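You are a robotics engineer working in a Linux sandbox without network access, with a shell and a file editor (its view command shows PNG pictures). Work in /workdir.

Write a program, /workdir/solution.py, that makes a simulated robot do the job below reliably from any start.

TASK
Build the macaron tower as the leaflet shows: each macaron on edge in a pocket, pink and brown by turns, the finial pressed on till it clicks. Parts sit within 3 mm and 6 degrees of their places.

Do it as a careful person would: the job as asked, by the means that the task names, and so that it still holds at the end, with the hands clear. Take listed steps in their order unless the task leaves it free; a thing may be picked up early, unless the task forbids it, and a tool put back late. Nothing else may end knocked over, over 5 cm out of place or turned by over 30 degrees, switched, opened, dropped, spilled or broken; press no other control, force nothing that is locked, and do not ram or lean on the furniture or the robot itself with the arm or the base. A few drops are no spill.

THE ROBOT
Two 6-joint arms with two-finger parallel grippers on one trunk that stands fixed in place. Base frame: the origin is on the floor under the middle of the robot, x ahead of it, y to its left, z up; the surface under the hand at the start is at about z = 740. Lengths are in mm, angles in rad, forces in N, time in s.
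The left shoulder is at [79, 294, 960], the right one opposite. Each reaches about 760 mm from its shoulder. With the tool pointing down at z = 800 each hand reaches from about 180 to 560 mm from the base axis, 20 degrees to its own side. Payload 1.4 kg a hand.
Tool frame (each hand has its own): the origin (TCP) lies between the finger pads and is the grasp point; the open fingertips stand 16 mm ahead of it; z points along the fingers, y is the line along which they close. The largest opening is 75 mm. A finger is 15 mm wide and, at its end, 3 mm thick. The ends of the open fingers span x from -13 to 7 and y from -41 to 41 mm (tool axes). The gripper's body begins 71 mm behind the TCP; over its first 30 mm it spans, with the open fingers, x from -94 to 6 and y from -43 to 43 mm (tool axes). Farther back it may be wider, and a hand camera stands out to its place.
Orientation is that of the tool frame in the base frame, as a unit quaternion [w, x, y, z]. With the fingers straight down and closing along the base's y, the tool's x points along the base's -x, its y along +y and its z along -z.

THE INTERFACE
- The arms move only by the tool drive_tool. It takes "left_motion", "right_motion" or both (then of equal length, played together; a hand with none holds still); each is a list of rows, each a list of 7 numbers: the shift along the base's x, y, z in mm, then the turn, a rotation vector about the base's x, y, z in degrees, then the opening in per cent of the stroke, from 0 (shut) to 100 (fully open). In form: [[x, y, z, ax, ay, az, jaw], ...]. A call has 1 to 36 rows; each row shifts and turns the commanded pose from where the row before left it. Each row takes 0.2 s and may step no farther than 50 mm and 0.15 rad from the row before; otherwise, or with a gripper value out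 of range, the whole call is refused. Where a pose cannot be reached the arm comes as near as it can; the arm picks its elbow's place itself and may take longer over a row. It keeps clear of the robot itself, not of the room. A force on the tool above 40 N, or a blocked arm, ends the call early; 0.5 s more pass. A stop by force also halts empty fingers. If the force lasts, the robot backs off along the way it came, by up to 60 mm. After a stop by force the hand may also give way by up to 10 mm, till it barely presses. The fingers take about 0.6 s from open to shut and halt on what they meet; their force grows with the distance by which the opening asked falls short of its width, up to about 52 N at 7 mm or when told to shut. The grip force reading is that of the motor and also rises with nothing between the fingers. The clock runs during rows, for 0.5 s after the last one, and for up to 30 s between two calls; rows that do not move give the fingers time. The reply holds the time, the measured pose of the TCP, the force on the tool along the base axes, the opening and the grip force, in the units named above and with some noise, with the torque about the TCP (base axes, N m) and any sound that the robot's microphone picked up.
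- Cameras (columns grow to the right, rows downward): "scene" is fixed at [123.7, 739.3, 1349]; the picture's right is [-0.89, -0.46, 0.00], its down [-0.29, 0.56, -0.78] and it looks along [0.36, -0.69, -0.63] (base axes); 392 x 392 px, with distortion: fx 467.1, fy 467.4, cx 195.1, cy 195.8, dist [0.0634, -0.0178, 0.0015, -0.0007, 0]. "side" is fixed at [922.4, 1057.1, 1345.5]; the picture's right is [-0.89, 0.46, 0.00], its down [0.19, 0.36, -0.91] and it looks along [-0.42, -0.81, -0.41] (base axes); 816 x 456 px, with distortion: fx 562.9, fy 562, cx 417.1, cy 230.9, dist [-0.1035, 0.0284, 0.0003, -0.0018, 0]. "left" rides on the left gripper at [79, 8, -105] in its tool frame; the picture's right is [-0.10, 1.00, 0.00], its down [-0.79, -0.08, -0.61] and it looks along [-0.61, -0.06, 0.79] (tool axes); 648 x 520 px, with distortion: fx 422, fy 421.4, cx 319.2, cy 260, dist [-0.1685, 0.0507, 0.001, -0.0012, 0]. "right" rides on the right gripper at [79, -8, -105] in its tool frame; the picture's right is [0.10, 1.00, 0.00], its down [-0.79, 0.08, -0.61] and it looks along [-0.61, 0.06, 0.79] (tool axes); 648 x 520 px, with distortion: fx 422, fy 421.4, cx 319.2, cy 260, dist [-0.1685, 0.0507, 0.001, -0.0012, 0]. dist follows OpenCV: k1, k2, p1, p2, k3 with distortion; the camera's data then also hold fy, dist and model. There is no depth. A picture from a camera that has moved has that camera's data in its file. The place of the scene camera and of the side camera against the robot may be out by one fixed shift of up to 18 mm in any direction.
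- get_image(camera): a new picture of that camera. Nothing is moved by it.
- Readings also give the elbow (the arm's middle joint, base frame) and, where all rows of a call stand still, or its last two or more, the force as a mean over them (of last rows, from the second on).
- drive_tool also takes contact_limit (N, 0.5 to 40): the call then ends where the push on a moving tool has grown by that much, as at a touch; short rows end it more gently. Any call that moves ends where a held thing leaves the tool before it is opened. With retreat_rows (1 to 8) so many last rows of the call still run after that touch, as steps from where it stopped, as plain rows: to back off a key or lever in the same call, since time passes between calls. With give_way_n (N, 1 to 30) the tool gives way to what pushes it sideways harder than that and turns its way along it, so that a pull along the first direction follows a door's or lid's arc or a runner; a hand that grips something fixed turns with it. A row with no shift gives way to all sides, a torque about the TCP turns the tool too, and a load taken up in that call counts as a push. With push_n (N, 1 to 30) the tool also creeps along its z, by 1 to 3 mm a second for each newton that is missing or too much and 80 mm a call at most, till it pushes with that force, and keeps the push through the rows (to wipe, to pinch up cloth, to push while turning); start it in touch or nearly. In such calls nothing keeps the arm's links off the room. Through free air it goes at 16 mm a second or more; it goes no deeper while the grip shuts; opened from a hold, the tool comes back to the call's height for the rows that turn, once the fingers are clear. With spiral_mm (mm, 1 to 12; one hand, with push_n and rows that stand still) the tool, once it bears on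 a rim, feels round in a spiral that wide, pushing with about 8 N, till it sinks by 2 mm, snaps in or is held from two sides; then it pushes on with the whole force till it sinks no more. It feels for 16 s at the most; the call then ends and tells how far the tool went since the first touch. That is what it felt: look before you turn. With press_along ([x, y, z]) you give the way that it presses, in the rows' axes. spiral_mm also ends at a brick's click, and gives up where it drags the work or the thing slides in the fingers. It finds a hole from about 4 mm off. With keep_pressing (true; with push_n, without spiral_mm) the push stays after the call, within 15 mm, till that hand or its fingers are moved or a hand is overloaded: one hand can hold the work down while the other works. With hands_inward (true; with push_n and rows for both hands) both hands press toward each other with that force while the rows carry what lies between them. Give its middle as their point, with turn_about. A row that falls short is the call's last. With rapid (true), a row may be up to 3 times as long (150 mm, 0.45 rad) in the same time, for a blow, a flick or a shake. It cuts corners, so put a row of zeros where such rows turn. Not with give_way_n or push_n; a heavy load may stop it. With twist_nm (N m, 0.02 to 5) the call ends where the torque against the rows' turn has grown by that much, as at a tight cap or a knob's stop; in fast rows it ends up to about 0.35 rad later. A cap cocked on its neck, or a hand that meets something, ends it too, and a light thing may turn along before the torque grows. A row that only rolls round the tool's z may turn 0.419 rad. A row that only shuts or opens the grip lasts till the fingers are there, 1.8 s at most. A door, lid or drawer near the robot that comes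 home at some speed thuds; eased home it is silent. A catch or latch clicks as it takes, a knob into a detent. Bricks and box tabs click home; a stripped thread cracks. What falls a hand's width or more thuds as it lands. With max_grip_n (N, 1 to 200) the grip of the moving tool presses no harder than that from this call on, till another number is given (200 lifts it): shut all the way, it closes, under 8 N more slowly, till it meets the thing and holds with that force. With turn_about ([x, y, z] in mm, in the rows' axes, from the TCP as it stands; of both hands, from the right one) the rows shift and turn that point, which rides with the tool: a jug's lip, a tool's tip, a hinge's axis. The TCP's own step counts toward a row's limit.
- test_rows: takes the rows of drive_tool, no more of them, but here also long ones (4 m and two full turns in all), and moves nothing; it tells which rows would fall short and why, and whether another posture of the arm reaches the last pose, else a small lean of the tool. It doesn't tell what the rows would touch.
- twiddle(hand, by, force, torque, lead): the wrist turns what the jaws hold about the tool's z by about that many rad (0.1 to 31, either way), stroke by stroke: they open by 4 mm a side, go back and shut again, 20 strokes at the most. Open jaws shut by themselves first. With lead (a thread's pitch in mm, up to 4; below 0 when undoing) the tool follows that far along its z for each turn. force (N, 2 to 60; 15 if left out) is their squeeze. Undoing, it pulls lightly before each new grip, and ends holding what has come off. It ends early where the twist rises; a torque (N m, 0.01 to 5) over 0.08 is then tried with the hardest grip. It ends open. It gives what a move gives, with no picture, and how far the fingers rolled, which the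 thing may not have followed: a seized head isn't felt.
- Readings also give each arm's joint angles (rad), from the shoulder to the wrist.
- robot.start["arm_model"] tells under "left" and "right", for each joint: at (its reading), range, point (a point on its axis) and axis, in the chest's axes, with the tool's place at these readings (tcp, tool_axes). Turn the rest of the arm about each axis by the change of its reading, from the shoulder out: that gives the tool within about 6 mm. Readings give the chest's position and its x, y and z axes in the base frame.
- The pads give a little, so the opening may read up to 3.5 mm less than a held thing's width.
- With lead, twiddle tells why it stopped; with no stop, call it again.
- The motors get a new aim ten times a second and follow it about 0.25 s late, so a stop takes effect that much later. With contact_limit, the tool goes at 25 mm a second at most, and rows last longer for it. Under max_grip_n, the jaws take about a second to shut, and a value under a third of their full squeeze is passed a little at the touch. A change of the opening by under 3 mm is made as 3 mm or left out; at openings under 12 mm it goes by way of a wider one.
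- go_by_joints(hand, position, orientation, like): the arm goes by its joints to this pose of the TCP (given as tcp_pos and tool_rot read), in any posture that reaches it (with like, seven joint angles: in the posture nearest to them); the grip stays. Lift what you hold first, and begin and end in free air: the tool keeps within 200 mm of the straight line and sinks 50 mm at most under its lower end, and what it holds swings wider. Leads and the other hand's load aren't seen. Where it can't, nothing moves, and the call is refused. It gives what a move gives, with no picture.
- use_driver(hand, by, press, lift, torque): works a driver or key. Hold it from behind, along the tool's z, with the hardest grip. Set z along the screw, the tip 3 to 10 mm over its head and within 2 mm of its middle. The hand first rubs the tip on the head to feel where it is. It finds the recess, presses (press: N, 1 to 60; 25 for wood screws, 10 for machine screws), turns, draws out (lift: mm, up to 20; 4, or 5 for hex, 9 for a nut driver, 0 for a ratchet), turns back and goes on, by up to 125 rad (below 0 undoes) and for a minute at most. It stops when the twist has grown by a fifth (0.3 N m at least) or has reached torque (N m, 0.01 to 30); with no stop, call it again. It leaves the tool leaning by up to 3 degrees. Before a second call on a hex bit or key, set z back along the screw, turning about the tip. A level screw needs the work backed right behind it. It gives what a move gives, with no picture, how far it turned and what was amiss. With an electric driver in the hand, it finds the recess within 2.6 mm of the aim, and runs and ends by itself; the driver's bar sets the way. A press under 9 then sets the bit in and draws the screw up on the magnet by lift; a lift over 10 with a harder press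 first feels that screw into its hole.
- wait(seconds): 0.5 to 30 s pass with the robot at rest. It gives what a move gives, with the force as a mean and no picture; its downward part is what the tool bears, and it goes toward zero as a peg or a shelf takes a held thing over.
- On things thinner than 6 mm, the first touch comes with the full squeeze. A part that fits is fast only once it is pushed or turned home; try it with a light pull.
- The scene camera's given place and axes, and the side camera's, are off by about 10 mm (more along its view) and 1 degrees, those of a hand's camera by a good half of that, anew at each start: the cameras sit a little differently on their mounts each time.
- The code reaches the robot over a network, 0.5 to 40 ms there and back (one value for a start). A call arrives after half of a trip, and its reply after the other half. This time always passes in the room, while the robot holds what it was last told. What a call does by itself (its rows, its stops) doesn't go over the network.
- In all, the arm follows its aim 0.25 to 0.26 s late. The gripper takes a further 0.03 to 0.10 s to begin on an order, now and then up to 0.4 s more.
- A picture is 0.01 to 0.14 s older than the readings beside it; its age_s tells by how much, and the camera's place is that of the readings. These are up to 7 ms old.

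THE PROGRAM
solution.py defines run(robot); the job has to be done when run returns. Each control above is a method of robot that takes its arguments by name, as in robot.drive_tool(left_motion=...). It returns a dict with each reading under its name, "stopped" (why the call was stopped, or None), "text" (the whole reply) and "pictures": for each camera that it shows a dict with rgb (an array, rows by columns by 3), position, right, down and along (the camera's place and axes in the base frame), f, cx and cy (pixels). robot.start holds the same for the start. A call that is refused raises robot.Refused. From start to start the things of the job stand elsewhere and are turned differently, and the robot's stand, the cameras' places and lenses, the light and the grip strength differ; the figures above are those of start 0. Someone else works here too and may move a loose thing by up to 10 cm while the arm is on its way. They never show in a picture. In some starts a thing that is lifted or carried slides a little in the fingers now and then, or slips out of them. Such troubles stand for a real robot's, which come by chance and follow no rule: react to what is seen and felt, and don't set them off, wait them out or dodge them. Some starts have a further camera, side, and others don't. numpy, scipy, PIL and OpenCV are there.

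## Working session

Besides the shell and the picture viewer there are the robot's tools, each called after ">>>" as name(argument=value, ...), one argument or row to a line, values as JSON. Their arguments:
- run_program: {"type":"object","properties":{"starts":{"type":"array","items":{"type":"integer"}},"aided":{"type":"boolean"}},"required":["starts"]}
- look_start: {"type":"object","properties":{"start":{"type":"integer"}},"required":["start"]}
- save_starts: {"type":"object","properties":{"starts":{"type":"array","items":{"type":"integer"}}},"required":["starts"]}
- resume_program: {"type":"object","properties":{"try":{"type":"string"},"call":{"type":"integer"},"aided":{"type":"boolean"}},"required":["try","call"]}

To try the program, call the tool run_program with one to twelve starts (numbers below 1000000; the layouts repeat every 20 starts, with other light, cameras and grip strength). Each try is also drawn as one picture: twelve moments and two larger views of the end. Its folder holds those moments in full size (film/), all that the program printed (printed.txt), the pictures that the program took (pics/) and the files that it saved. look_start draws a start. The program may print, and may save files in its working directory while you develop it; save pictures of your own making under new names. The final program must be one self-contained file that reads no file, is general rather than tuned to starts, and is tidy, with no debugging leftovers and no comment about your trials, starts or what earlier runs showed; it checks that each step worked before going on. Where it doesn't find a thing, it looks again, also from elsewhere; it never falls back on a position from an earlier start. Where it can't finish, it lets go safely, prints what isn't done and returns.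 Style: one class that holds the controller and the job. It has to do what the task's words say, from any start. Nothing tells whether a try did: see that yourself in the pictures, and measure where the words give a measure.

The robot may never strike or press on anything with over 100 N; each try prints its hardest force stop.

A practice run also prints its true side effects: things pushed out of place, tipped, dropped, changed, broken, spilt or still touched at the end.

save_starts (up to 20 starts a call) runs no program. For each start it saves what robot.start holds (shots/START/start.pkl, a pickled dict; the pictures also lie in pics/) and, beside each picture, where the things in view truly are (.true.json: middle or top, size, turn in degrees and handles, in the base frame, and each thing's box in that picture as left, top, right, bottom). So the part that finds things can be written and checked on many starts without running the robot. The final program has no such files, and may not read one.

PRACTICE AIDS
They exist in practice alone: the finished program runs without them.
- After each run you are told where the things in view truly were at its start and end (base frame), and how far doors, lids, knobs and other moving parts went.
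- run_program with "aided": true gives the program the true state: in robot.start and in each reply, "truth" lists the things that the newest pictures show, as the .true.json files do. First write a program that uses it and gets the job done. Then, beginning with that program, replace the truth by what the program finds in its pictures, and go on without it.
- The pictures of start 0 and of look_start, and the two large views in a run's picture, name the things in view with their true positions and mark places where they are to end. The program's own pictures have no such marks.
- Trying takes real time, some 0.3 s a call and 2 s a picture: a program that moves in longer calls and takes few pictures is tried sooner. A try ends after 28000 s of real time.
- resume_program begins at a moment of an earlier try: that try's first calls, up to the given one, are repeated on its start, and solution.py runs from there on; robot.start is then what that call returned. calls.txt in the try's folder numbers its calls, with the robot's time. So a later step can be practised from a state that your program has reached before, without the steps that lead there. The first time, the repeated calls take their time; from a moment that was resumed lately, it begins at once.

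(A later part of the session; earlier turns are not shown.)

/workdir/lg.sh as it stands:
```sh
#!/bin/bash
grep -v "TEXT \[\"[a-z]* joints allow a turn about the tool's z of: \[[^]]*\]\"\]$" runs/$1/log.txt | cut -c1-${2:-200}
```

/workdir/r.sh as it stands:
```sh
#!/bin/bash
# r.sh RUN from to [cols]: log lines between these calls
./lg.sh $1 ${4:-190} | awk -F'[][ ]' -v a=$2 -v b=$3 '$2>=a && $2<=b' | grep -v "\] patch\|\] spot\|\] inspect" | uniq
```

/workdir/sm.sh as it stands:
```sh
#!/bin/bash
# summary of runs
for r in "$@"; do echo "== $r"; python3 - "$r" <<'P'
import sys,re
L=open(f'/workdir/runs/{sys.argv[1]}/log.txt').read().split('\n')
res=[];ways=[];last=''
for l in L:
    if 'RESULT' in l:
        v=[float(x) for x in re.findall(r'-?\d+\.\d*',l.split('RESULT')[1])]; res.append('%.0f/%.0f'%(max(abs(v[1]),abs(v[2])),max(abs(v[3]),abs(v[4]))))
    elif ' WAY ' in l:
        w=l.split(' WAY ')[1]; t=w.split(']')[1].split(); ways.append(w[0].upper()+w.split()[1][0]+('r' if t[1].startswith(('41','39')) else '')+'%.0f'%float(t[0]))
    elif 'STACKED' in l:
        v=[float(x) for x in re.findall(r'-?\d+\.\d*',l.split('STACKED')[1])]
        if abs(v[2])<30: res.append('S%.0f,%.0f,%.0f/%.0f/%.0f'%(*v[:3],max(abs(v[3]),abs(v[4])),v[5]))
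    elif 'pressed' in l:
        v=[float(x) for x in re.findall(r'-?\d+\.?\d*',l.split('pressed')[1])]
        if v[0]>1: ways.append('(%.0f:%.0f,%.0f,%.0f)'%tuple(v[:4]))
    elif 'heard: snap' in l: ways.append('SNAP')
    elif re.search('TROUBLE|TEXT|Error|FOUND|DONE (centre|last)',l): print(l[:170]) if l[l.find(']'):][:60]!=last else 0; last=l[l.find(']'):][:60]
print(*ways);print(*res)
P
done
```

>>> run_program(
  starts=[100,101,102,103,104,105,106,107,108,109,110,111],
)

```text
start 100: the program ran to its end; ended at 1059 s after 599 calls; force stops 0; side effects: none; picture: runs/042_start100/film.png
truly, at the start (base frame, mm): large tier middle [477.0, 40.0, 785.0], turned -105.0 degrees; pink macaron middle [314.0, 231.0, 765.0], turned -102.0 degrees; brown macaron middle [369.0, 219.0, 765.0], turned -102.0 degrees; pink macaron middle [328.0, 295.0, 765.0], turned -102.0 degrees; brown macaron middle [383.0, 283.0, 765.0], turned -102.0 degrees; pink macaron middle [342.0, 360.0, 765.0], turned -102.0 degrees; brown macaron middle [397.0, 348.0, 765.0], turned -102.0 degrees; pink macaron middle [356.0, 424.0, 765.0], turned -102.0 degrees; brown macaron middle [410.0, 413.0, 765.0], turned -102.0 degrees; medium tier middle [599.0, 363.0, 774.0], turned 167.0 degrees; green macaron middle [356.0, -264.0, 765.0], turned -91.0 degrees; green macaron middle [358.0, -198.0, 765.0], turned -91.0 degrees; green macaron middle [360.0, -132.0, 765.0], turned -91.0 degrees; green macaron middle [300.0, -263.0, 765.0], turned -91.0 degrees; green macaron middle [302.0, -197.0, 765.0], turned -91.0 degrees; green macaron middle [304.0, -131.0, 765.0], turned -91.0 degrees
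truly, at the end (base frame, mm): large tier middle [380.0, 33.0, 785.0], turned -108.0 degrees; pink macaron middle [359.0, -40.0, 787.0], turned -18.0 degrees; brown macaron middle [448.0, 65.0, 787.0], turned -63.0 degrees; pink macaron middle [309.0, 56.0, 787.0], turned 72.0 degrees; brown macaron middle [345.0, 100.0, 787.0], turned -153.0 degrees; pink macaron middle [452.0, 7.0, 787.0], turned -108.0 degrees; brown macaron middle [313.0, 0.0, 787.0], turned 117.0 degrees; pink macaron middle [405.0, 105.0, 787.0], turned 162.0 degrees; brown macaron middle [415.0, -36.0, 787.0], turned -152.0 degrees; medium tier middle [381.0, 32.0, 852.0], turned 161.0 degrees; green macaron middle [344.0, 76.0, 843.0], turned -139.0 degrees; green macaron middle [436.0, 45.0, 843.0], turned 101.0 degrees; green macaron middle [420.0, -9.0, 843.0], turned 41.0 degrees; green macaron middle [325.0, 22.0, 843.0], turned -79.0 degrees; green macaron middle [362.0, -21.0, 843.0], turned -19.0 degrees; green macaron middle [400.0, 84.0, 843.0], turned -19.0 degrees
BUILT

start 101: the program ran to its end; ended at 1002 s after 546 calls; force stops 0; side effects: none; picture: runs/042_start101/film.png
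truly, at the start (base frame, mm): large tier middle [448.0, -108.0, 785.0], turned 87.0 degrees; pink macaron middle [366.0, 91.0, 765.0], turned -91.0 degrees; brown macaron middle [422.0, 90.0, 765.0], turned -91.0 degrees; pink macaron middle [366.0, 157.0, 765.0], turned -91.0 degrees; brown macaron middle [422.0, 156.0, 765.0], turned -91.0 degrees; pink macaron middle [367.0, 223.0, 765.0], turned -91.0 degrees; brown macaron middle [423.0, 222.0, 765.0], turned -91.0 degrees; pink macaron middle [367.0, 289.0, 765.0], turned -91.0 degrees; brown macaron middle [423.0, 288.0, 765.0], turned -91.0 degrees; medium tier middle [557.0, 109.0, 774.0], turned 170.0 degrees; green macaron middle [421.0, -442.0, 765.0], turned -84.0 degrees; green macaron middle [414.0, -377.0, 765.0], turned -84.0 degrees; green macaron middle [407.0, -311.0, 765.0], turned -84.0 degrees; green macaron middle [365.0, -448.0, 765.0], turned -84.0 degrees; green macaron middle [358.0, -383.0, 765.0], turned -84.0 degrees; green macaron middle [351.0, -317.0, 765.0], turned -84.0 degrees
truly, at the end (base frame, mm): large tier middle [419.0, -84.0, 785.0], turned 95.0 degrees; pink macaron middle [496.0, -77.0, 787.0], turned 95.0 degrees; brown macaron middle [477.0, -135.0, 787.0], turned -130.0 degrees; pink macaron middle [426.0, -160.0, 787.0], turned -175.0 degrees; brown macaron middle [369.0, -142.0, 787.0], turned -40.0 degrees; pink macaron middle [342.0, -88.0, 787.0], turned -84.0 degrees; brown macaron middle [360.0, -35.0, 787.0], turned -130.0 degrees; pink macaron middle [413.0, -7.0, 787.0], turned -175.0 degrees; brown macaron middle [466.0, -26.0, 787.0], turned 140.0 degrees; medium tier middle [419.0, -84.0, 852.0], turned -85.0 degrees; green macaron middle [394.0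, -134.0, 843.0], turned -22.0 degrees; green macaron middle [440.0, -33.0, 843.0], turned -25.0 degrees; green macaron middle [364.0, -91.0, 843.0], turned 95.0 degrees; green macaron middle [384.0, -39.0, 843.0], turned 35.0 degrees; green macaron middle [473.0, -79.0, 843.0], turned -85.0 degrees; green macaron middle [452.0, -129.0, 843.0], turned 35.0 degrees
BUILT

start 102: the program ran to its end; ended at 1591 s after 847 calls; force stops 0; side effects: none; picture: runs/042_start102/film.png
truly, at the start (base frame, mm): large tier middle [547.0, 40.0, 785.0], turned -98.0 degrees; pink macaron middle [362.0, 237.0, 765.0], turned -90.0 degrees; brown macaron middle [418.0, 236.0, 765.0], turned -90.0 degrees; pink macaron middle [363.0, 303.0, 765.0], turned -90.0 degrees; brown macaron middle [419.0, 302.0, 765.0], turned -90.0 degrees; pink macaron middle [363.0, 369.0, 765.0], turned -90.0 degrees; brown macaron middle [419.0, 368.0, 765.0], turned -90.0 degrees; pink macaron middle [364.0, 435.0, 765.0], turned -90.0 degrees; brown macaron middle [420.0, 434.0, 765.0], turned -90.0 degrees; medium tier middle [614.0, 313.0, 774.0], turned 69.0 degrees; green macaron middle [453.0, -275.0, 765.0], turned -84.0 degrees; green macaron middle [446.0, -209.0, 765.0], turned -84.0 degrees; green macaron middle [439.0, -144.0, 765.0], turned -84.0 degrees; green macaron middle [398.0, -281.0, 765.0], turned -84.0 degrees; green macaron middle [390.0, -215.0, 765.0], turned -84.0 degrees; green macaron middle [383.0, -150.0, 765.0], turned -84.0 degrees
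truly, at the end (base frame, mm): large tier middle [438.0, 26.0, 785.0], turned -111.0 degrees; pink macaron middle [508.0, -3.0, 787.0], turned 69.0 degrees; brown macaron middle [469.0, -44.0, 787.0], turned -156.0 degrees; pink macaron middle [409.0, -44.0, 787.0], turned 159.0 degrees; brown macaron middle [406.0, 95.0, 787.0], turned -156.0 degrees; pink macaron middle [467.0, 97.0, 787.0], turned 159.0 degrees; brown macaron middle [507.0, 59.0, 787.0], turned 114.0 degrees; pink macaron middle [367.0, 53.0, 787.0], turned 69.0 degrees; brown macaron middle [369.0, -5.0, 787.0], turned 114.0 degrees; medium tier middle [438.0, 26.0, 852.0], turned 9.0 degrees; green macaron middle [445.0, -29.0, 843.0], turned 9.0 degrees; green macaron middle [489.0, 4.0, 843.0], turned -111.0 degrees; green macaron middle [395.0, -12.0, 843.0], turned 129.0 degrees; green macaron middle [385.0, 46.0, 843.0], turned 69.0 degrees; green macaron middle [427.0, 82.0, 843.0], turned -171.0 degrees; green macaron middle [482.0, 61.0, 843.0], turned -51.0 degrees
BUILT

start 103: the program ran to its end; ended at 954 s after 532 calls; force stops 0; side effects: none; picture: runs/042_start103/film.png
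truly, at the start (base frame, mm): large tier middle [452.0, 101.0, 785.0], turned -75.0 degrees; pink macaron middle [348.0, 285.0, 765.0], turned -91.0 degrees; brown macaron middle [404.0, 284.0, 765.0], turned -91.0 degrees; pink macaron middle [348.0, 351.0, 765.0], turned -91.0 degrees; brown macaron middle [404.0, 350.0, 765.0], turned -91.0 degrees; pink macaron middle [349.0, 417.0, 765.0], turned -91.0 degrees; brown macaron middle [405.0, 416.0, 765.0], turned -91.0 degrees; pink macaron middle [350.0, 483.0, 765.0], turned -91.0 degrees; brown macaron middle [406.0, 482.0, 765.0], turned -91.0 degrees; medium tier middle [543.0, 345.0, 774.0], turned -95.0 degrees; green macaron middle [418.0, -205.0, 765.0], turned -89.0 degrees; green macaron middle [417.0, -139.0, 765.0], turned -89.0 degrees; green macaron middle [415.0, -73.0, 765.0], turned -89.0 degrees; green macaron middle [362.0, -207.0, 765.0], turned -89.0 degrees; green macaron middle [361.0, -141.0, 765.0], turned -89.0 degrees; green macaron middle [359.0, -75.0, 765.0], turned -89.0 degrees
truly, at the end (base frame, mm): large tier middle [384.0, 92.0, 785.0], turned -74.0 degrees; pink macaron middle [421.0, 159.0, 787.0], turned 150.0 degrees; brown macaron middle [403.0, 19.0, 787.0], turned -164.0 degrees; pink macaron middle [317.0, 130.0, 787.0], turned -119.0 degrees; brown macaron middle [311.0, 71.0, 787.0], turned 106.0 degrees; pink macaron middle [450.0, 54.0, 787.0], turned -119.0 degrees; brown macaron middle [458.0, 113.0, 787.0], turned 106.0 degrees; pink macaron middle [347.0, 27.0, 787.0], turned 150.0 degrees; brown macaron middle [365.0, 165.0, 787.0], turned -164.0 degrees; medium tier middle [384.0, 92.0, 852.0], turned 121.0 degrees; green macaron middle [386.0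, 37.0, 843.0], turned -179.0 degrees; green macaron middle [337.0, 61.0, 843.0], turned 121.0 degrees; green macaron middle [384.0, 148.0, 843.0], turned -179.0 degrees; green macaron middle [433.0, 119.0, 843.0], turned -59.0 degrees; green macaron middle [333.0, 118.0, 843.0], turned -119.0 degrees; green macaron middle [432.0, 62.0, 843.0], turned 61.0 degrees
BUILT

start 104: the program ran to its end; ended at 1068 s after 566 calls; force stops 0; side effects: none; picture: runs/042_start104/film.png
truly, at the start (base frame, mm): large tier middle [574.0, -47.0, 785.0], turned 95.0 degrees; pink macaron middle [344.0, 102.0, 765.0], turned -93.0 degrees; brown macaron middle [400.0, 99.0, 765.0], turned -93.0 degrees; pink macaron middle [347.0, 168.0, 765.0], turned -93.0 degrees; brown macaron middle [403.0, 165.0, 765.0], turned -93.0 degrees; pink macaron middle [350.0, 234.0, 765.0], turned -93.0 degrees; brown macaron middle [406.0, 231.0, 765.0], turned -93.0 degrees; pink macaron middle [354.0, 300.0, 765.0], turned -93.0 degrees; brown macaron middle [410.0, 297.0, 765.0], turned -93.0 degrees; medium tier middle [613.0, 217.0, 774.0], turned 176.0 degrees; green macaron middle [424.0, -395.0, 765.0], turned -92.0 degrees; green macaron middle [426.0, -329.0, 765.0], turned -92.0 degrees; green macaron middle [428.0, -263.0, 765.0], turned -92.0 degrees; green macaron middle [368.0, -393.0, 765.0], turned -92.0 degrees; green macaron middle [370.0, -327.0, 765.0], turned -92.0 degrees; green macaron middle [372.0, -261.0, 765.0], turned -92.0 degrees
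truly, at the end (base frame, mm): large tier middle [408.0, -59.0, 785.0], turned 93.0 degrees; pink macaron middle [483.0, -54.0, 787.0], turned 94.0 degrees; brown macaron middle [465.0, -112.0, 787.0], turned -133.0 degrees; pink macaron middle [412.0, -134.0, 787.0], turned -177.0 degrees; brown macaron middle [458.0, -1.0, 787.0], turned -41.0 degrees; pink macaron middle [332.0, -65.0, 787.0], turned -88.0 degrees; brown macaron middle [352.0, -8.0, 787.0], turned -132.0 degrees; pink macaron middle [405.0, 19.0, 787.0], turned -177.0 degrees; brown macaron middle [356.0, -114.0, 787.0], turned 137.0 degrees; medium tier middle [408.0, -59.0, 852.0], turned 153.0 degrees; green macaron middle [352.0, -61.0, 843.0], turned 93.0 degrees; green macaron middle [463.0, -54.0, 843.0], turned -87.0 degrees; green macaron middle [439.0, -106.0, 843.0], turned -146.0 degrees; green macaron middle [382.0, -108.0, 843.0], turned -27.0 degrees; green macaron middle [375.0, -12.0, 843.0], turned 33.0 degrees; green macaron middle [435.0, -9.0, 843.0], turned -27.0 degrees
BUILT

start 105: the program ran to its end; ended at 1126 s after 647 calls; force stops 0; side effects: none; picture: runs/042_start105/film.png
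truly, at the start (base frame, mm): large tier middle [399.0, -82.0, 785.0], turned 0.0 degrees; pink macaron middle [246.0, 92.0, 765.0], turned -91.0 degrees; brown macaron middle [302.0, 91.0, 765.0], turned -91.0 degrees; pink macaron middle [247.0, 158.0, 765.0], turned -91.0 degrees; brown macaron middle [303.0, 157.0, 765.0], turned -91.0 degrees; pink macaron middle [247.0, 224.0, 765.0], turned -91.0 degrees; brown macaron middle [303.0, 223.0, 765.0], turned -91.0 degrees; pink macaron middle [248.0, 290.0, 765.0], turned -91.0 degrees; brown macaron middle [304.0, 289.0, 765.0], turned -91.0 degrees; medium tier middle [460.0, 201.0, 774.0], turned 6.0 degrees; green macaron middle [340.0, -454.0, 765.0], turned -92.0 degrees; green macaron middle [342.0, -388.0, 765.0], turned -92.0 degrees; green macaron middle [345.0, -322.0, 765.0], turned -92.0 degrees; green macaron middle [284.0, -452.0, 765.0], turned -92.0 degrees; green macaron middle [286.0, -386.0, 765.0], turned -92.0 degrees; green macaron middle [289.0, -320.0, 765.0], turned -92.0 degrees
truly, at the end (base frame, mm): large tier middle [329.0, -65.0, 785.0], turned -4.0 degrees; pink macaron middle [406.0, -73.0, 787.0], turned -94.0 degrees; brown macaron middle [378.0, -125.0, 787.0], turned -139.0 degrees; pink macaron middle [322.0, -140.0, 787.0], turned 176.0 degrees; brown macaron middle [272.0, -116.0, 787.0], turned -49.0 degrees; pink macaron middle [338.0, 9.0, 787.0], turned -4.0 degrees; brown macaron middle [280.0, -6.0, 787.0], turned 41.0 degrees; pink macaron middle [253.0, -60.0, 787.0], turned -94.0 degrees; brown macaron middle [388.0, -18.0, 787.0], turned -49.0 degrees; medium tier middle [329.0, -65.0, 852.0], turned -125.0 degrees; green macaron middle [375.0, -100.0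, 843.0], turned 55.0 degrees; green macaron middle [335.0, -9.0, 843.0], turned -5.0 degrees; green macaron middle [380.0, -41.0, 843.0], turned 115.0 degrees; green macaron middle [324.0, -121.0, 843.0], turned -5.0 degrees; green macaron middle [279.0, -88.0, 843.0], turned -65.0 degrees; green macaron middle [284.0, -33.0, 843.0], turned 55.0 degrees
BUILT

start 106: the program ran to its end; ended at 996 s after 548 calls; force stops 0; side effects: none; picture: runs/042_start106/film.png
truly, at the start (base frame, mm): large tier middle [566.0, -49.0, 785.0], turned -87.0 degrees; pink macaron middle [355.0, 124.0, 765.0], turned -89.0 degrees; brown macaron middle [411.0, 125.0, 765.0], turned -89.0 degrees; pink macaron middle [354.0, 190.0, 765.0], turned -89.0 degrees; brown macaron middle [410.0, 191.0, 765.0], turned -89.0 degrees; pink macaron middle [353.0, 256.0, 765.0], turned -89.0 degrees; brown macaron middle [409.0, 257.0, 765.0], turned -89.0 degrees; pink macaron middle [351.0, 322.0, 765.0], turned -89.0 degrees; brown macaron middle [407.0, 323.0, 765.0], turned -89.0 degrees; medium tier middle [565.0, 217.0, 774.0], turned 102.0 degrees; green macaron middle [448.0, -379.0, 765.0], turned -79.0 degrees; green macaron middle [435.0, -314.0, 765.0], turned -79.0 degrees; green macaron middle [423.0, -249.0, 765.0], turned -79.0 degrees; green macaron middle [393.0, -390.0, 765.0], turned -79.0 degrees; green macaron middle [380.0, -325.0, 765.0], turned -79.0 degrees; green macaron middle [368.0, -260.0, 765.0], turned -79.0 degrees
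truly, at the end (base frame, mm): large tier middle [428.0, -34.0, 785.0], turned -89.0 degrees; pink macaron middle [505.0, -30.0, 787.0], turned 91.0 degrees; brown macaron middle [375.0, -87.0, 787.0], turned -43.0 degrees; pink macaron middle [431.0, -109.0, 787.0], turned 2.0 degrees; brown macaron middle [479.0, 22.0, 787.0], turned -44.0 degrees; pink macaron middle [429.0, 43.0, 787.0], turned 1.0 degrees; brown macaron middle [483.0, -86.0, 787.0], turned -135.0 degrees; pink macaron middle [352.0, -37.0, 787.0], turned -89.0 degrees; brown macaron middle [374.0, 20.0, 787.0], turned -133.0 degrees; medium tier middle [428.0, -34.0, 852.0], turned 61.0 degrees; green macaron middle [431.0, -89.0, 843.0], turned 1.0 degrees; green macaron middle [425.0, 22.0, 843.0], turned 1.0 degrees; green macaron middle [475.0, -4.0, 843.0], turned -59.0 degrees; green macaron middle [477.0, -63.0, 843.0], turned 61.0 degrees; green macaron middle [380.0, -63.0, 843.0], turned 122.0 degrees; green macaron middle [381.0, -5.0, 843.0], turned 61.0 degrees
BUILT

start 107: the program ran to its end; ended at 1111 s after 624 calls; force stops 0; side effects: none; picture: runs/042_start107/film.png
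truly, at the start (base frame, mm): large tier middle [451.0, 8.0, 785.0], turned 87.0 degrees; pink macaron middle [326.0, 172.0, 765.0], turned -82.0 degrees; brown macaron middle [381.0, 179.0, 765.0], turned -82.0 degrees; pink macaron middle [317.0, 237.0, 765.0], turned -82.0 degrees; brown macaron middle [373.0, 245.0, 765.0], turned -82.0 degrees; pink macaron middle [308.0, 302.0, 765.0], turned -82.0 degrees; brown macaron middle [364.0, 310.0, 765.0], turned -82.0 degrees; pink macaron middle [299.0, 368.0, 765.0], turned -82.0 degrees; brown macaron middle [355.0, 375.0, 765.0], turned -82.0 degrees; medium tier middle [533.0, 308.0, 774.0], turned 85.0 degrees; green macaron middle [354.0, -282.0, 765.0], turned -87.0 degrees; green macaron middle [351.0, -216.0, 765.0], turned -87.0 degrees; green macaron middle [347.0, -150.0, 765.0], turned -87.0 degrees; green macaron middle [298.0, -284.0, 765.0], turned -87.0 degrees; green macaron middle [295.0, -219.0, 765.0], turned -87.0 degrees; green macaron middle [291.0, -153.0, 765.0], turned -87.0 degrees
truly, at the end (base frame, mm): large tier middle [369.0, 11.0, 785.0], turned 86.0 degrees; pink macaron middle [319.0, 69.0, 787.0], turned 41.0 degrees; brown macaron middle [366.0, -66.0, 787.0], turned -4.0 degrees; pink macaron middle [425.0, 62.0, 787.0], turned -49.0 degrees; brown macaron middle [446.0, 7.0, 787.0], turned -94.0 degrees; pink macaron middle [312.0, -37.0, 787.0], turned -49.0 degrees; brown macaron middle [294.0, 17.0, 787.0], turned -94.0 degrees; pink macaron middle [419.0, -46.0, 787.0], turned 41.0 degrees; brown macaron middle [376.0, 87.0, 787.0], turned 175.0 degrees; medium tier middle [369.0, 11.0, 852.0], turned 70.0 degrees; green macaron middle [327.0, -26.0, 843.0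], turned -49.0 degrees; green macaron middle [422.0, -7.0, 843.0], turned -110.0 degrees; green macaron middle [379.0, -44.0, 843.0], turned 10.0 degrees; green macaron middle [316.0, 33.0, 843.0], turned 70.0 degrees; green macaron middle [360.0, 67.0, 843.0], turned -170.0 degrees; green macaron middle [411.0, 49.0, 843.0], turned -50.0 degrees
BUILT

start 108: the program ran to its end; ended at 1270 s after 756 calls; force stops 0; side effects: none; picture: runs/042_start108/film.png
truly, at the start (base frame, mm): large tier middle [475.0, 110.0, 785.0], turned -90.0 degrees; pink macaron middle [291.0, 265.0, 765.0], turned -92.0 degrees; brown macaron middle [347.0, 264.0, 765.0], turned -92.0 degrees; pink macaron middle [293.0, 331.0, 765.0], turned -92.0 degrees; brown macaron middle [349.0, 330.0, 765.0], turned -92.0 degrees; pink macaron middle [294.0, 397.0, 765.0], turned -92.0 degrees; brown macaron middle [350.0, 396.0, 765.0], turned -92.0 degrees; pink macaron middle [296.0, 463.0, 765.0], turned -92.0 degrees; brown macaron middle [352.0, 462.0, 765.0], turned -92.0 degrees; medium tier middle [552.0, 339.0, 774.0], turned -112.0 degrees; green macaron middle [383.0, -207.0, 765.0], turned -90.0 degrees; green macaron middle [383.0, -141.0, 765.0], turned -90.0 degrees; green macaron middle [384.0, -75.0, 765.0], turned -90.0 degrees; green macaron middle [327.0, -207.0, 765.0], turned -90.0 degrees; green macaron middle [327.0, -141.0, 765.0], turned -90.0 degrees; green macaron middle [328.0, -75.0, 765.0], turned -90.0 degrees
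truly, at the end (base frame, mm): large tier middle [367.0, 90.0, 785.0], turned -105.0 degrees; pink macaron middle [330.0, 156.0, 787.0], turned 30.0 degrees; brown macaron middle [386.0, 163.0, 787.0], turned -15.0 degrees; pink macaron middle [301.0, 53.0, 787.0], turned 120.0 degrees; brown macaron middle [347.0, 18.0, 787.0], turned 165.0 degrees; pink macaron middle [405.0, 24.0, 787.0], turned -150.0 degrees; brown macaron middle [440.0, 70.0, 787.0], turned 74.0 degrees; pink macaron middle [433.0, 128.0, 787.0], turned 119.0 degrees; brown macaron middle [294.0, 109.0, 787.0], turned 74.0 degrees; medium tier middle [367.0, 90.0, 852.0], turned 90.0 degrees; green macaron middle [393.0, 41.0, 843.0], turned -150.0 degrees; green macaron middle [338.0, 41.0, 843.0], turned 150.0 degrees; green macaron middle [394.0, 140.0, 843.0], turned -30.0 degrees; green macaron middle [311.0, 90.0, 843.0], turned -90.0 degrees; green macaron middle [341.0, 140.0, 843.0], turned 30.0 degrees; green macaron middle [424.0, 90.0, 843.0], turned -90.0 degrees
BUILT

start 109: the program ran to its end; ended at 1020 s after 550 calls; force stops 0; side effects: none; picture: runs/042_start109/film.png
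truly, at the start (base frame, mm): large tier middle [428.0, 13.0, 785.0], turned 89.0 degrees; pink macaron middle [381.0, 186.0, 765.0], turned -88.0 degrees; brown macaron middle [437.0, 188.0, 765.0], turned -88.0 degrees; pink macaron middle [379.0, 252.0, 765.0], turned -88.0 degrees; brown macaron middle [435.0, 254.0, 765.0], turned -88.0 degrees; pink macaron middle [377.0, 318.0, 765.0], turned -88.0 degrees; brown macaron middle [433.0, 320.0, 765.0], turned -88.0 degrees; pink macaron middle [375.0, 384.0, 765.0], turned -88.0 degrees; brown macaron middle [431.0, 386.0, 765.0], turned -88.0 degrees; medium tier middle [605.0, 289.0, 774.0], turned -102.0 degrees; green macaron middle [419.0, -313.0, 765.0], turned -84.0 degrees; green macaron middle [412.0, -247.0, 765.0], turned -84.0 degrees; green macaron middle [406.0, -182.0, 765.0], turned -84.0 degrees; green macaron middle [363.0, -319.0, 765.0], turned -84.0 degrees; green macaron middle [356.0, -253.0, 765.0], turned -84.0 degrees; green macaron middle [350.0, -187.0, 765.0], turned -84.0 degrees
truly, at the end (base frame, mm): large tier middle [418.0, -2.0, 785.0], turned 93.0 degrees; pink macaron middle [363.0, 51.0, 787.0], turned -132.0 degrees; brown macaron middle [414.0, 73.0, 787.0], turned 3.0 degrees; pink macaron middle [467.0, 55.0, 787.0], turned -42.0 degrees; brown macaron middle [420.0, -79.0, 787.0], turned 3.0 degrees; pink macaron middle [369.0, -59.0, 787.0], turned 138.0 degrees; brown macaron middle [342.0, -6.0, 787.0], turned -87.0 degrees; pink macaron middle [474.0, -53.0, 787.0], turned -132.0 degrees; brown macaron middle [493.0, 3.0, 787.0], turned 93.0 degrees; medium tier middle [418.0, -2.0, 852.0], turned -132.0 degrees; green macaron middle [432.0, 52.0, 843.0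], turned 168.0 degrees; green macaron middle [458.0, -41.0, 843.0], turned -132.0 degrees; green macaron middle [377.0, 36.0, 843.0], turned 47.0 degrees; green macaron middle [406.0, -56.0, 843.0], turned -12.0 degrees; green macaron middle [472.0, 14.0, 843.0], turned 108.0 degrees; green macaron middle [365.0, -19.0, 843.0], turned 108.0 degrees
BUILT

start 110: the program ran to its end; ended at 1024 s after 551 calls; force stops 0; side effects: none; picture: runs/042_start110/film.png
truly, at the start (base frame, mm): large tier middle [474.0, -101.0, 785.0], turned 17.0 degrees; pink macaron middle [327.0, 89.0, 765.0], turned -88.0 degrees; brown macaron middle [383.0, 91.0, 765.0], turned -88.0 degrees; pink macaron middle [324.0, 155.0, 765.0], turned -88.0 degrees; brown macaron middle [380.0, 157.0, 765.0], turned -88.0 degrees; pink macaron middle [322.0, 221.0, 765.0], turned -88.0 degrees; brown macaron middle [378.0, 223.0, 765.0], turned -88.0 degrees; pink macaron middle [319.0, 287.0, 765.0], turned -88.0 degrees; brown macaron middle [375.0, 289.0, 765.0], turned -88.0 degrees; medium tier middle [548.0, 190.0, 774.0], turned 27.0 degrees; green macaron middle [353.0, -440.0, 765.0], turned -100.0 degrees; green macaron middle [365.0, -375.0, 765.0], turned -100.0 degrees; green macaron middle [377.0, -310.0, 765.0], turned -100.0 degrees; green macaron middle [298.0, -430.0, 765.0], turned -100.0 degrees; green macaron middle [310.0, -365.0, 765.0], turned -100.0 degrees; green macaron middle [322.0, -300.0, 765.0], turned -100.0 degrees
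truly, at the end (base frame, mm): large tier middle [379.0, -73.0, 785.0], turned 27.0 degrees; pink macaron middle [451.0, -98.0, 787.0], turned -108.0 degrees; brown macaron middle [415.0, -142.0, 787.0], turned -153.0 degrees; pink macaron middle [354.0, -146.0, 787.0], turned -19.0 degrees; brown macaron middle [447.0, -39.0, 787.0], turned -63.0 degrees; pink macaron middle [405.0, -3.0, 787.0], turned -18.0 degrees; brown macaron middle [347.0, -4.0, 787.0], turned 27.0 degrees; pink macaron middle [307.0, -50.0, 787.0], turned -108.0 degrees; brown macaron middle [312.0, -109.0, 787.0], turned -63.0 degrees; medium tier middle [379.0, -73.0, 852.0], turned 131.0 degrees; green macaron middle [390.0, -128.0, 843.0], turned -169.0 degrees; green macaron middle [371.0, -18.0, 843.0], turned 11.0 degrees; green macaron middle [422.0, -37.0, 843.0], turned -49.0 degrees; green macaron middle [431.0, -94.0, 843.0], turned 71.0 degrees; green macaron middle [326.0, -55.0, 843.0], turned 71.0 degrees; green macaron middle [337.0, -111.0, 843.0], turned 131.0 degrees
BUILT

start 111: the program ran to its end; ended at 1015 s after 564 calls; force stops 0; side effects: none; picture: runs/042_start111/film.png
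truly, at the start (base frame, mm): large tier middle [352.0, 9.0, 785.0], turned -98.0 degrees; pink macaron middle [205.0, 182.0, 765.0], turned -95.0 degrees; brown macaron middle [260.0, 178.0, 765.0], turned -95.0 degrees; pink macaron middle [210.0, 248.0, 765.0], turned -95.0 degrees; brown macaron middle [266.0, 243.0, 765.0], turned -95.0 degrees; pink macaron middle [215.0, 314.0, 765.0], turned -95.0 degrees; brown macaron middle [271.0, 309.0, 765.0], turned -95.0 degrees; pink macaron middle [221.0, 380.0, 765.0], turned -95.0 degrees; brown macaron middle [277.0, 375.0, 765.0], turned -95.0 degrees; medium tier middle [449.0, 291.0, 774.0], turned -155.0 degrees; green macaron middle [284.0, -311.0, 765.0], turned -82.0 degrees; green macaron middle [275.0, -245.0, 765.0], turned -82.0 degrees; green macaron middle [266.0, -180.0, 765.0], turned -82.0 degrees; green macaron middle [228.0, -318.0, 765.0], turned -82.0 degrees; green macaron middle [219.0, -253.0, 765.0], turned -82.0 degrees; green macaron middle [211.0, -187.0, 765.0], turned -82.0 degrees
truly, at the end (base frame, mm): large tier middle [328.0, -6.0, 785.0], turned -99.0 degrees; pink macaron middle [316.0, -82.0, 787.0], turned 171.0 degrees; brown macaron middle [389.0, 41.0, 787.0], turned -54.0 degrees; pink macaron middle [252.0, 6.0, 787.0], turned -99.0 degrees; brown macaron middle [373.0, -68.0, 787.0], turned -144.0 degrees; pink macaron middle [341.0, 69.0, 787.0], turned 171.0 degrees; brown macaron middle [283.0, 57.0, 787.0], turned -143.0 degrees; pink macaron middle [402.0, -16.0, 787.0], turned -99.0 degrees; brown macaron middle [266.0, -51.0, 787.0], turned -54.0 degrees; medium tier middle [328.0, -6.0, 852.0], turned 112.0 degrees; green macaron middle [378.0, 17.0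, 843.0], turned 112.0 degrees; green macaron middle [337.0, 49.0, 843.0], turned 172.0 degrees; green macaron middle [372.0, -39.0, 843.0], turned 53.0 degrees; green macaron middle [274.0, -25.0, 843.0], turned 112.0 degrees; green macaron middle [283.0, 28.0, 843.0], turned 52.0 degrees; green macaron middle [318.0, -61.0, 843.0], turned -8.0 degrees
BUILT
```

```bash
cd /workdir; ./sm.sh 042_start1{00,01,02,03,04,05,06,07,08,09,10,11} | grep -v "FOUND\|DONE\|heard: snap" | cut -c1-420
```

```text
== 042_start100
[71 p26 174s] TROUBLE the large tier isn't where it was
Ll0 Lb0 Ll0 Lb1 Lb0 Lp0 Lb0 Lb0 Lp0 Lp0 Lp0 Lm3 (7:-0,0,12) (7:1,0,12) (7:1,-0,12) (7:1,0,12) (7:0,0,12) (7:0,-1,12) (7:1,0,1) Rg2 Lg2 Rg1 Rg2 Rgr5 Rgr5 Rs5 (7:-1,-0,-1) Ry2 Ry1 Ry2 Rf12 Rf9 (7:-0,-0,2) SNAP (15:-1,-2,-1)
1/1 3/1 2/1 2/0 1/1 2/1 1/1 2/1 3/1 2/1 2/1 2/1 1/1 2/1 1/1 2/1 S1,-1,2/2/0 2/1 2/1 3/1 3/1 1/1 0/2 1/2 2/4 2/1 2/1 1/1 0/2 S1,-1,-0/0/-0 1/2 2/0 3/0 2/1 3/0 0/1 1/1 3/1 1/1
== 042_start101
Rl0 Rb3 Lb2 Lb2 Lbr5 Rp2 Rpr7 Lp1 Lp1 Lm6 (7:1,0,2) Rg1 Rg1 Rg0 Rg0 Rg0 Rg1 Rs23 Rs10 (7:0,-0,-0) Ry1 Ry0 Ry1 Rf6 Rf13 Rf4 (7:-1,-0,2) SNAP (15:-2,-1,-0)
2/1 1/1 1/1 0/0 1/0 1/1 1/0 1/1 2/2 2/0 1/2 0/0 3/1 1/1 2/1 3/1 S0,1,-1/0/0 3/1 1/1 2/1 2/0 3/2 1/3 1/3 1/1 1/1 1/1 1/2 1/1 S2,1,-1/1/-0 0/1 3/1 1/1 3/0 2/1 2/1 2/1 2/1 1/2
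== 042_start102
[183 p48 335s] TROUBLE the brown macaron doesn't stand in its pocket
[256 p68 507s] TROUBLE the large tier isn't where it was
[597 p122 992s] TROUBLE the small tier isn't where it was
[678 p150 1168s] TROUBLE the left hand doesn't get down to the yellow macaron
[696 p155 1228s] TROUBLE the small tier isn't where it was
[772 p170 1391s] TROUBLE the finial isn't where it was
Ll3 Lp4 Lb2 Lb2 Lp1 Lb1 Lb1 Lp0 Lp1 Lm5 Lm5 (7:-1,-0,8) (7:-1,0,8) (7:-1,-0,8) (7:-0,-1,8) (7:-1,1,-1) Lgr6 Rg3 Rg3 Rg1 Rg1 Rg0 Rs18 (7:5,2,10) (7:4,4,11) (7:5,3,11) (7:5,4,11) (7:5,3,11) (7:5,3,11) (7:4,2,11) (7:5,3,11) (7:3,3,11) (7:5,2,10) (7:4,3,11) (7:5,3,10) (7:5,1,11) (7:0,0,4) Ry0 Lyr6 Lyr7 Lyr8 Ry2 Ry2 Rf8 Rf15 Lf12 Lf6 (7:-0,-0,2) (15:-1,0,-0) SNAP (30:-2,1,-5)
2/1 1/2 2/1 2/0 1/2 2/3 2/0 3/1 1/2 1/1 2/1 0/0 2/1 2/1 1/2 1/0 3/1 0/1 2/2 1/1 2/1 2/1 1/3 1/0 3/1 0/0 2/3 1/0 S-1,-2,-3/0/0 1/1 1/1 1/2 1/1 2/0 2/1 1/1 1/2 1/1 3/0 2/1 3/1 S0,-0,0/0/0 2/1 1/0 3/0 1/0 1/1 3/0 2/1 2/1 3/1
== 042_start103
[51 p23 126s] TROUBLE the large tier isn't where it was
Ll0 Ll0 Lb0 Lb0 Lb1 Lbr5 Lp0 Lp0 Lp0 Lp0 Lm0 (7:1,1,-0) Lg1 Lgr6 Lg6 Rg2 Rg1 Rg0 Rs9 (7:2,2,6) Ry5 Ry2 Ry1 Rf6 Lf13 Lf2 (7:-0,-3,4) (15:-1,-2,3) (30:-3,-1,-3) SNAP (15:-2,1,2)
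1/1 1/1 1/1 1/0 1/1 1/3 1/1 1/1 1/3 1/1 1/0 2/1 0/1 0/1 1/1 2/1 S-1,-1,1/0/-0 2/1 2/1 2/0 2/0 1/0 2/1 4/0 2/6 2/0 3/0 3/0 2/1 S2,-2,2/2/0 1/2 1/0 2/1 1/4 2/1 1/1 1/1 2/1 2/0
== 042_start104
[234 p58 416s] TROUBLE the left hand doesn't get down to the medium tier
Rl6 Rb2 Rp2 Rp4 Lb2 Lb1 Lb1 Lp0 Lp0 Lm6 Lm6 (7:1,-0,-1) Rg1 Rg1 Rg0 Rg0 Rg0 Rg1 Rs5 (7:0,1,0) Ry1 Ry0 Ry0 Rf6 Rf3 Rf13 Rf4 (7:-1,-0,2) (15:-1,-1,1) SNAP (30:-3,-1,-4)
2/1 1/1 1/1 1/1 1/1 1/1 2/1 2/0 3/3 0/1 1/0 1/1 3/2 1/1 3/1 1/0 S-1,-1,-0/0/-0 1/1 1/2 2/2 2/0 1/1 0/3 3/3 3/2 3/1 1/1 1/1 1/1 S-1,1,-0/0/-0 2/2 4/0 2/2 4/1 2/1 1/2 4/1 2/1 4/2
== 042_start105
[152 p41 313s] TEXT ['stopped in row 8 (left hand): the held thing left the tool; the commanded pose is now the measured one']
[152 p41 313s] TROUBLE the left arm was stopped: stopped in row 8 (left hand): the held thing left the tool; the commanded pose is now the measured one
Rl0 Rp1 Lp2 Rb1 Lb0 Lb0 Lb1 Lp0 Lp0 Lbr14 Lb0 Lm0 (7:1,0,11) (7:0,1,2) Rg0 Rg0 Rg0 Rg0 Rg0 Rg0 Rs6 (7:-1,5,11) (7:1,4,11) (7:0,3,11) (7:1,3,11) (7:0,4,10) (7:-0,0,-0) Ry0 Ry0 Ry1 Rf11 Rf2 (7:-1,-1,15) (7:-0,-1,15) (7:-2,-1,15) (7:-1,-2,15) (7:-2,-1,14) (7:-1,-0,16) (7:-2,-2,3) SNAP (15:-0,-1,3)
2/1 2/1 2/3 2/1 3/0 3/2 1/0 2/0 1/2 2/2 2/1 2/2 3/1 1/0 1/2 2/1 S-0,2,-0/1/0 2/1 0/1 1/1 1/1 1/0 2/1 2/0 0/2 1/1 1/1 1/0 2/1 S0,-1,-1/0/0 1/1 4/1 1/1 5/1 2/0 1/2 3/3 2/1 2/0
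== 042_start106
Rl5 Lbr10 Rp3 Lp4 Lb1 Lb1 Lb1 Lp0 Lp0 Lm2 (7:0,0,-1) Rgr6 Rg1 Rg1 Rg1 Rg1 Rg1 Rs11 Rs2 (7:-0,0,-0) Ry2 Ry2 Ry0 Rf23 Rf4 Rf5 (7:-0,-1,2) (15:-1,-1,0) SNAP (30:-3,-3,-5)
1/1 1/1 1/1 2/0 1/1 1/2 2/1 2/1 1/5 2/2 3/1 1/1 1/1 3/2 3/1 1/1 S0,2,-2/0/0 1/4 1/1 1/2 2/2 2/2 1/1 1/2 3/3 3/1 3/1 1/1 2/0 S-2,-0,-1/0/0 1/2 1/1 0/1 1/1 2/0 1/1 1/1 2/0 1/1
== 042_start107
[438 p98 743s] TROUBLE the small tier isn't where it was
Ll1 Lp1 Lb1 Lb1 Lb1 Lb1 Lp0 Lp0 Lp2 Lm0 (7:-1,2,11) (7:1,-0,11) (7:-0,0,11) (7:-0,1,11) (7:-0,-0,-0) Lg3 Rg1 Rg1 Rg0 Rg0 Rg1 Rs11 (7:-1,-1,-1) Lyr6 Ry1 Ry0 Rf11 Rf5 (7:-0,0,11) (7:-0,-0,12) (7:0,1,2) (15:-2,-0,0) SNAP (30:-4,-3,-4)
1/1 1/1 3/1 1/1 1/1 2/0 1/1 1/1 1/0 2/1 1/0 2/1 1/0 1/1 1/2 1/0 S-1,2,1/0/1 2/1 3/1 1/1 3/0 1/0 1/1 2/2 1/2 4/1 1/1 1/1 1/1 S-0,0,0/0/0 0/1 2/1 2/1 2/1 1/0 3/0 3/1 4/0 1/0
== 042_start108
[490 p102 764s] TROUBLE the small tier isn't where it was
Ll0 Lb0 Lb1 Lb1 Lb1 Lp0 Lp0 Lp0 Lp0 Lm1 (7:1,0,11) (7:0,-1,11) (7:0,-0,11) (7:0,0,0) Lg1 Lg2 Lg2 Rg1 Rg1 Rg0 Rs10 (7:3,3,14) (7:2,2,14) (7:3,3,13) (7:1,2,14) (7:1,3,13) (7:2,2,14) (7:2,3,14) (7:-0,-1,2) Lyr8 Ry2 Ry1 Rf20 Rf12 Lf6 Lf2 (7:4,2,15) (7:5,0,17) (7:8,-2,17) (7:3,0,17) (7:4,-1,19) (7:3,2,17) (7:5,0,17) (7:2,1,16) (7:1,3,6) (15:2,2,5) SNAP (30:-2,3,-1)
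1/0 2/0 1/1 2/2 0/0 0/0 0/0 0/0 0/2 1/7 1/1 1/1 0/1 1/2 0/1 0/1 S1,2,0/0/0 1/0 2/1 1/1 3/3 2/1 1/1 1/2 2/2 1/1 1/1 3/1 2/1 S0,0,0/0/-0 2/1 1/1 2/1 1/1 0/1 2/1 2/0 2/0 2/2
== 042_start109
[80 p28 174s] TROUBLE the pink macaron doesn't stand in its pocket
Ll0 Lpr8 Rpr6 Lpr9 Lb3 Lb3 Lp1 Lp1 Lb1 Lbr5 Lm5 (7:1,-0,0) Rg2 Rg1 Rg1 Rg1 Rg0 Rg0 Rs4 (7:0,-1,3) Ry1 Ry1 Ry0 Rf4 Rf13 Rf5 (7:0,-1,1) (15:-1,-0,-2) SNAP (30:-3,-2,-7)
3/17 3/4 1/2 1/0 1/0 2/1 4/1 1/1 0/0 1/4 0/1 2/1 3/1 1/2 1/2 1/1 1/3 S-1,-2,0/0/0 1/1 1/2 2/2 3/2 1/3 1/0 1/2 1/3 3/2 3/2 1/1 1/0 S1,-1,1/2/-0 2/0 1/1 1/0 1/2 2/1 1/1 1/1 0/0 3/1
== 042_start110
[237 p59 445s] TEXT ['stopped in row 5 (left hand): the held thing left the tool; the commanded pose is now the measured one']
[237 p59 445s] TROUBLE the left arm was stopped: stopped in row 5 (left hand): the held thing left the tool; the commanded pose is now the measured one
Rl0 Rb2 Lb2 Rp1 Lp2 Lb1 Lb1 Lp0 Lp0 Lm1 Lm2 (7:1,1,1) Rg0 Rg0 Rg0 Rg0 Rg0 Rgr4 Rs2 (7:-1,4,10) (7:1,1,-1) Ry0 Ry0 Ry0 Rf7 Rf10 Rf2 (7:-1,-1,3) (15:-2,-2,2) SNAP (30:-2,-2,-3)
2/2 1/0 1/0 1/1 2/1 3/0 2/2 1/0 2/1 1/2 3/0 3/2 3/1 0/0 1/1 1/2 S0,-1,2/1/0 2/2 2/2 1/0 0/1 1/2 1/2 2/0 1/3 1/2 1/1 1/0 2/3 S0,1,-1/1/-0 2/2 2/0 1/1 3/1 1/1 3/1 3/1 0/1 0/1
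== 042_start111
[1 p0 5s] TEXT ['head pan, tilt: [0.101, 1.122]']
[50 p22 136s] TEXT ['head pan, tilt: [0.101, 1.122]']
[61 p24 158s] TEXT ['head pan, tilt: [0.101, 1.122]']
[564 p119 1015s] TEXT ['head pan, tilt: [0.101, 1.122]']
Ll0 Lpr8 Lpr8 Lpr3 Lpr3 Lb1 Lb1 Lb1 Lbr4 Lm0 (7:0,0,9) (7:0,-1,9) (7:-1,0,9) (7:1,1,9) (7:-0,0,1) Rg0 Rg0 Rg0 Rg0 Rg0 Rg2 Rs0 (7:1,1,-0) Ry0 Ry1 Ry1 Rf2 Rf11 Rf3 (7:-1,-0,3) (15:-1,-1,1) SNAP (30:-2,-2,-3)
1/0 1/0 0/2 2/1 1/0 1/1 2/0 1/1 1/1 2/0 1/1 1/3 1/0 1/0 1/1 0/0 S0,2,-2/0/0 1/0 3/0 3/0 0/0 1/0 2/0 3/0 2/2 2/1 0/0 1/1 2/0 S-1,1,0/0/0 1/1 3/0 2/3 2/2 4/1 2/1 3/1 3/1 3/2
```

```bash
cd /workdir; ./r.sh 042_start102 500 612 170 | grep -v "pressed 1 " | head -70
```

```text
[503 p111 895s] pressed 7 [ 5.09  3.51 10.83  1.46 -1.71 -0.3 ] [0.5, 3.1, 8.7] 20.70
[507 p112 898s] held small tier 50 0.94 [ 0.02  0.   -0.    0.02  0.01 -0.01] 20.70
[512 p112 904s] pressed 7 [ 4.8   3.15 10.88  1.06 -1.53  0.3 ] [1.4, 3.0, 7.4] 20.70
[516 p113 908s] held small tier 51 0.96 [ 0.01 -0.   -0.03 -0.04  0.05 -0.02] 20.70
[521 p113 913s] pressed 7 [ 4.71  2.75 10.76  1.39 -1.78 -0.41] [0.9, 3.1, 8.7] 20.70
[525 p114 917s] held small tier 49 0.94 [ 0.02 -0.01  0.02  0.01  0.01 -0.01] 20.70
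[530 p114 922s] pressed 7 [ 4.25  1.99 10.63  0.35 -1.05 -0.27] [1.1, 1.8, 7.7] 20.70
[534 p115 926s] held small tier 50 0.96 [ 0.   -0.01 -0.   -0.02  0.01 -0.04] 20.70
[539 p115 931s] pressed 7 [ 5.18  2.92 10.7   0.97 -1.5  -0.12] [-1.3, 0.5, 8.8] 20.70
[543 p116 935s] held small tier 51 0.97 [-0.01  0.01 -0.   -0.03 -0.01 -0.04] 20.70
[548 p116 940s] pressed 7 [ 3.09  2.76 10.78  0.79 -1.01 -0.12] [-2.0, -1.1, 7.7] 20.70
[552 p117 944s] held small tier 50 0.95 [ 0.07 -0.01 -0.07 -0.02  0.13  0.01] 20.70
[557 p117 949s] pressed 7 [ 5.08  1.9  10.42  0.98 -1.48 -0.43] [0.9, 2.6, 7.9] 20.70
[561 p118 953s] held small tier 49 0.94 [-0.02  0.01  0.02 -0.02 -0.01 -0.03] 20.70
[566 p118 959s] pressed 7 [ 4.18  3.45 10.95  0.69 -0.89  0.13] [1.7, 1.8, 8.1] 20.70
[570 p119 963s] held small tier 51 0.98 [ 0.03 -0.   -0.04 -0.01  0.05  0.  ] 20.70
[575 p119 968s] pressed 7 [ 4.52  2.51 10.47  0.94 -1.46 -0.28] [1.5, 3.0, 8.4] 20.70
[579 p120 972s] held small tier 49 0.93 [ 0.01 -0.    0.01 -0.02  0.02 -0.04] 20.70
[584 p120 978s] pressed 7 [ 4.55  1.4  10.71  0.19 -1.36 -0.64] [2.0, 3.7, 8.6] 20.70
[588 p121 982s] held small tier 51 0.96 [-0.    0.   -0.01  0.02  0.02 -0.02] 20.70
[593 p121 988s] pressed 7 [ 0.44  0.47  4.02  0.1  -0.45  0.24] [-0.7, 0.1, 1.6] 20.70
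[597 p122 992s] refit small tier 14 1.00 [ 1.52 -2.97  3.35 -1.67  1.19 -3.64]
[597 p122 992s] TROUBLE the small tier isn't where it was
```

```bash
cd /workdir; ./r.sh 042_start100 245 300 170 | grep -v "pressed 1 " | head -32;  ./r.sh 042_start108 415 500 170 | grep -v "pressed 1 " | head -40
```

```text
[248 p59 472s] refit large tier 107 0.95 [ 1.73  0.85 -0.07 -0.03 -0.04  0.22]
[248 p59 472s] held pink macaron 42 0.94 [-0.12 -0.03  0.27 -0.1   1.05  0.12] 21.20
[255 p60 479s] refit large tier 164 1.00 [-1.33 -1.13  1.    0.3  -0.28 -0.19]
[255 p60 479s] examine pink macaron [(99, 1.0), (44, 0.44), (40, 0.39)]
[255 p60 479s] RESULT [-0.71 -1.73  0.45] [-1.29  0.24]
[257 p61 482s] refit large tier 241 1.00 [-0.72 -1.12 -1.01 -0.09  0.39 -0.01]
[257 p61 482s] examine brown macaron [(39, 0.95), (23, 0.59), (21, 0.6)]
[257 p61 482s] examine brown macaron [(71, 0.91), (18, 0.24), (46, 0.65)]
[257 p61 482s] RESULT [-1.87 -3.03 -0.11] [0.61 0.32]
[257 p61 482s] examine pink macaron [(55, 0.95), (26, 0.52), (37, 0.7)]
[257 p61 482s] RESULT [ 0.81 -2.04 -0.11] [-0.72  0.21]
[257 p61 482s] examine brown macaron [(74, 0.7), (36, 0.47), (45, 0.4)]
[257 p61 482s] examine brown macaron [(86, 0.85), (35, 0.32), (71, 0.65)]
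[257 p61 482s] RESULT [-0.66 -1.53 -0.7 ] [0.72 0.06]
[257 p61 482s] examine pink macaron [(84, 0.91), (45, 0.51), (53, 0.68)]
[257 p61 482s] RESULT [-0.34  1.92  0.64] [ 1.34 -1.11]
[257 p61 482s] examine pink macaron [(104, 0.98), (42, 0.47), (44, 0.39)]
[257 p61 482s] RESULT [-1.35  0.07 -0.83] [ 0.24 -0.58]
[257 p61 482s] examine pink macaron [(101, 1.0), (45, 0.4), (51, 0.46)]
[257 p61 482s] RESULT [-0.86 -1.61  0.42] [ 0.79 -0.51]
[259 p62 488s] refit large tier 239 1.00 [ 1.97  2.68  0.25 -0.14  0.34  0.34]
[259 p62 488s] examine brown macaron [(100, 0.96), (25, 0.26), (72, 0.71)]
[259 p62 488s] RESULT [0.12 0.01 0.66] [-0.2   1.34]
[259 p62 488s] examine brown macaron [(100, 0.99), (35, 0.33), (68, 0.62)]
[259 p62 488s] RESULT [-1.03  1.5   1.1 ] [ 0.55 -0.32]
[259 p62 488s] DONE large [379.28  38.25 767.19]
[259 p62 488s] STACKED [-104.25 -383.76  -73.43] [0.61 0.51] 4.65
[259 p62 488s] WAY left medium tier [591.15 374.53 745.26] 2.71 22.00 [-0.02  1.13  0.88  1.04  1.66 -1.95] [ 0.83  0.71  1.34  1.11  1.64 -1.17] False False
[261 p63 495s] refit medium tier 112 0.99 [-1.45  0.94 -0.35  0.43 -0.09  0.08]
[268 p63 503s] took medium tier [ 1.03  0.89  1.34  0.2  -0.34 -0.19] 21.10 52.40
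[270 p64 510s] refit large tier 83 0.86 [-3.56 -7.02 -0.91 -2.19  0.36 -1.13]
[270 p64 510s] held medium tier 95 0.99 [-0.48  0.12 -2.65 -0.32  0.19  0.09] 21.10
[418 p94 694s] held small tier 48 0.99 [-0.05  0.04  0.07 -0.03 -0.02  0.01] 20.90
[423 p94 699s] pressed 7 [ 3.    3.14 13.56  0.71 -0.75 -0.06] [2.1, 3.7, 9.1] 20.90
[427 p95 702s] held small tier 48 0.99 [ 0.02  0.01 -0.03 -0.03  0.04 -0.01] 20.90
[432 p95 707s] pressed 7 [ 2.09  2.44 13.61  0.68 -0.57 -0.17] [2.6, 2.8, 8.7] 20.90
[436 p96 711s] held small tier 47 0.97 [ 0.    0.01 -0.02  0.02  0.02  0.01] 20.90
[441 p96 716s] pressed 7 [ 2.92  3.22 13.39  0.65 -0.44 -0.28] [1.6, 5.3, 8.5] 20.90
[445 p97 720s] held small tier 48 0.99 [ 0.   -0.01  0.01 -0.02  0.01 -0.01] 20.90
[450 p97 724s] pressed 7 [ 1.24  2.09 13.57  0.54 -0.52  0.19] [1.6, 3.7, 9.7] 20.90
[454 p98 728s] held small tier 48 0.99 [ 0.04 -0.03 -0.02 -0.03  0.01 -0.  ] 20.90
[459 p98 733s] pressed 7 [ 1.09  2.53 13.04  0.4  -0.31  0.1 ] [-4.2, -7.9, 5.7] 20.90
[463 p99 737s] held small tier 44 0.91 [ 0.01  0.   -0.02  0.01  0.05  0.02] 20.90
[468 p99 742s] pressed 7 [ 2.12  2.47 13.66  0.62 -0.49 -0.18] [1.7, 4.6, 8.3] 20.90
[472 p100 746s] held small tier 47 0.97 [-0.02  0.04  0.04  0.   -0.01 -0.04] 20.90
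[477 p100 751s] pressed 7 [ 1.84  3.02 13.51  0.5  -0.48  0.21] [2.5, 4.1, 8.8] 20.90
[481 p101 754s] held small tier 48 0.99 [ 0.01 -0.   -0.02  0.04  0.03  0.01] 20.90
[486 p101 759s] pressed 7 [-0.44 -0.61  2.17 -0.05  0.02 -0.4 ] [0.7, 0.2, 1.8] 20.90
[490 p102 764s] refit small tier 12 0.98 [ 0.55 -4.16  1.59  1.12  0.35  0.42]
[490 p102 764s] TROUBLE the small tier isn't where it was
```

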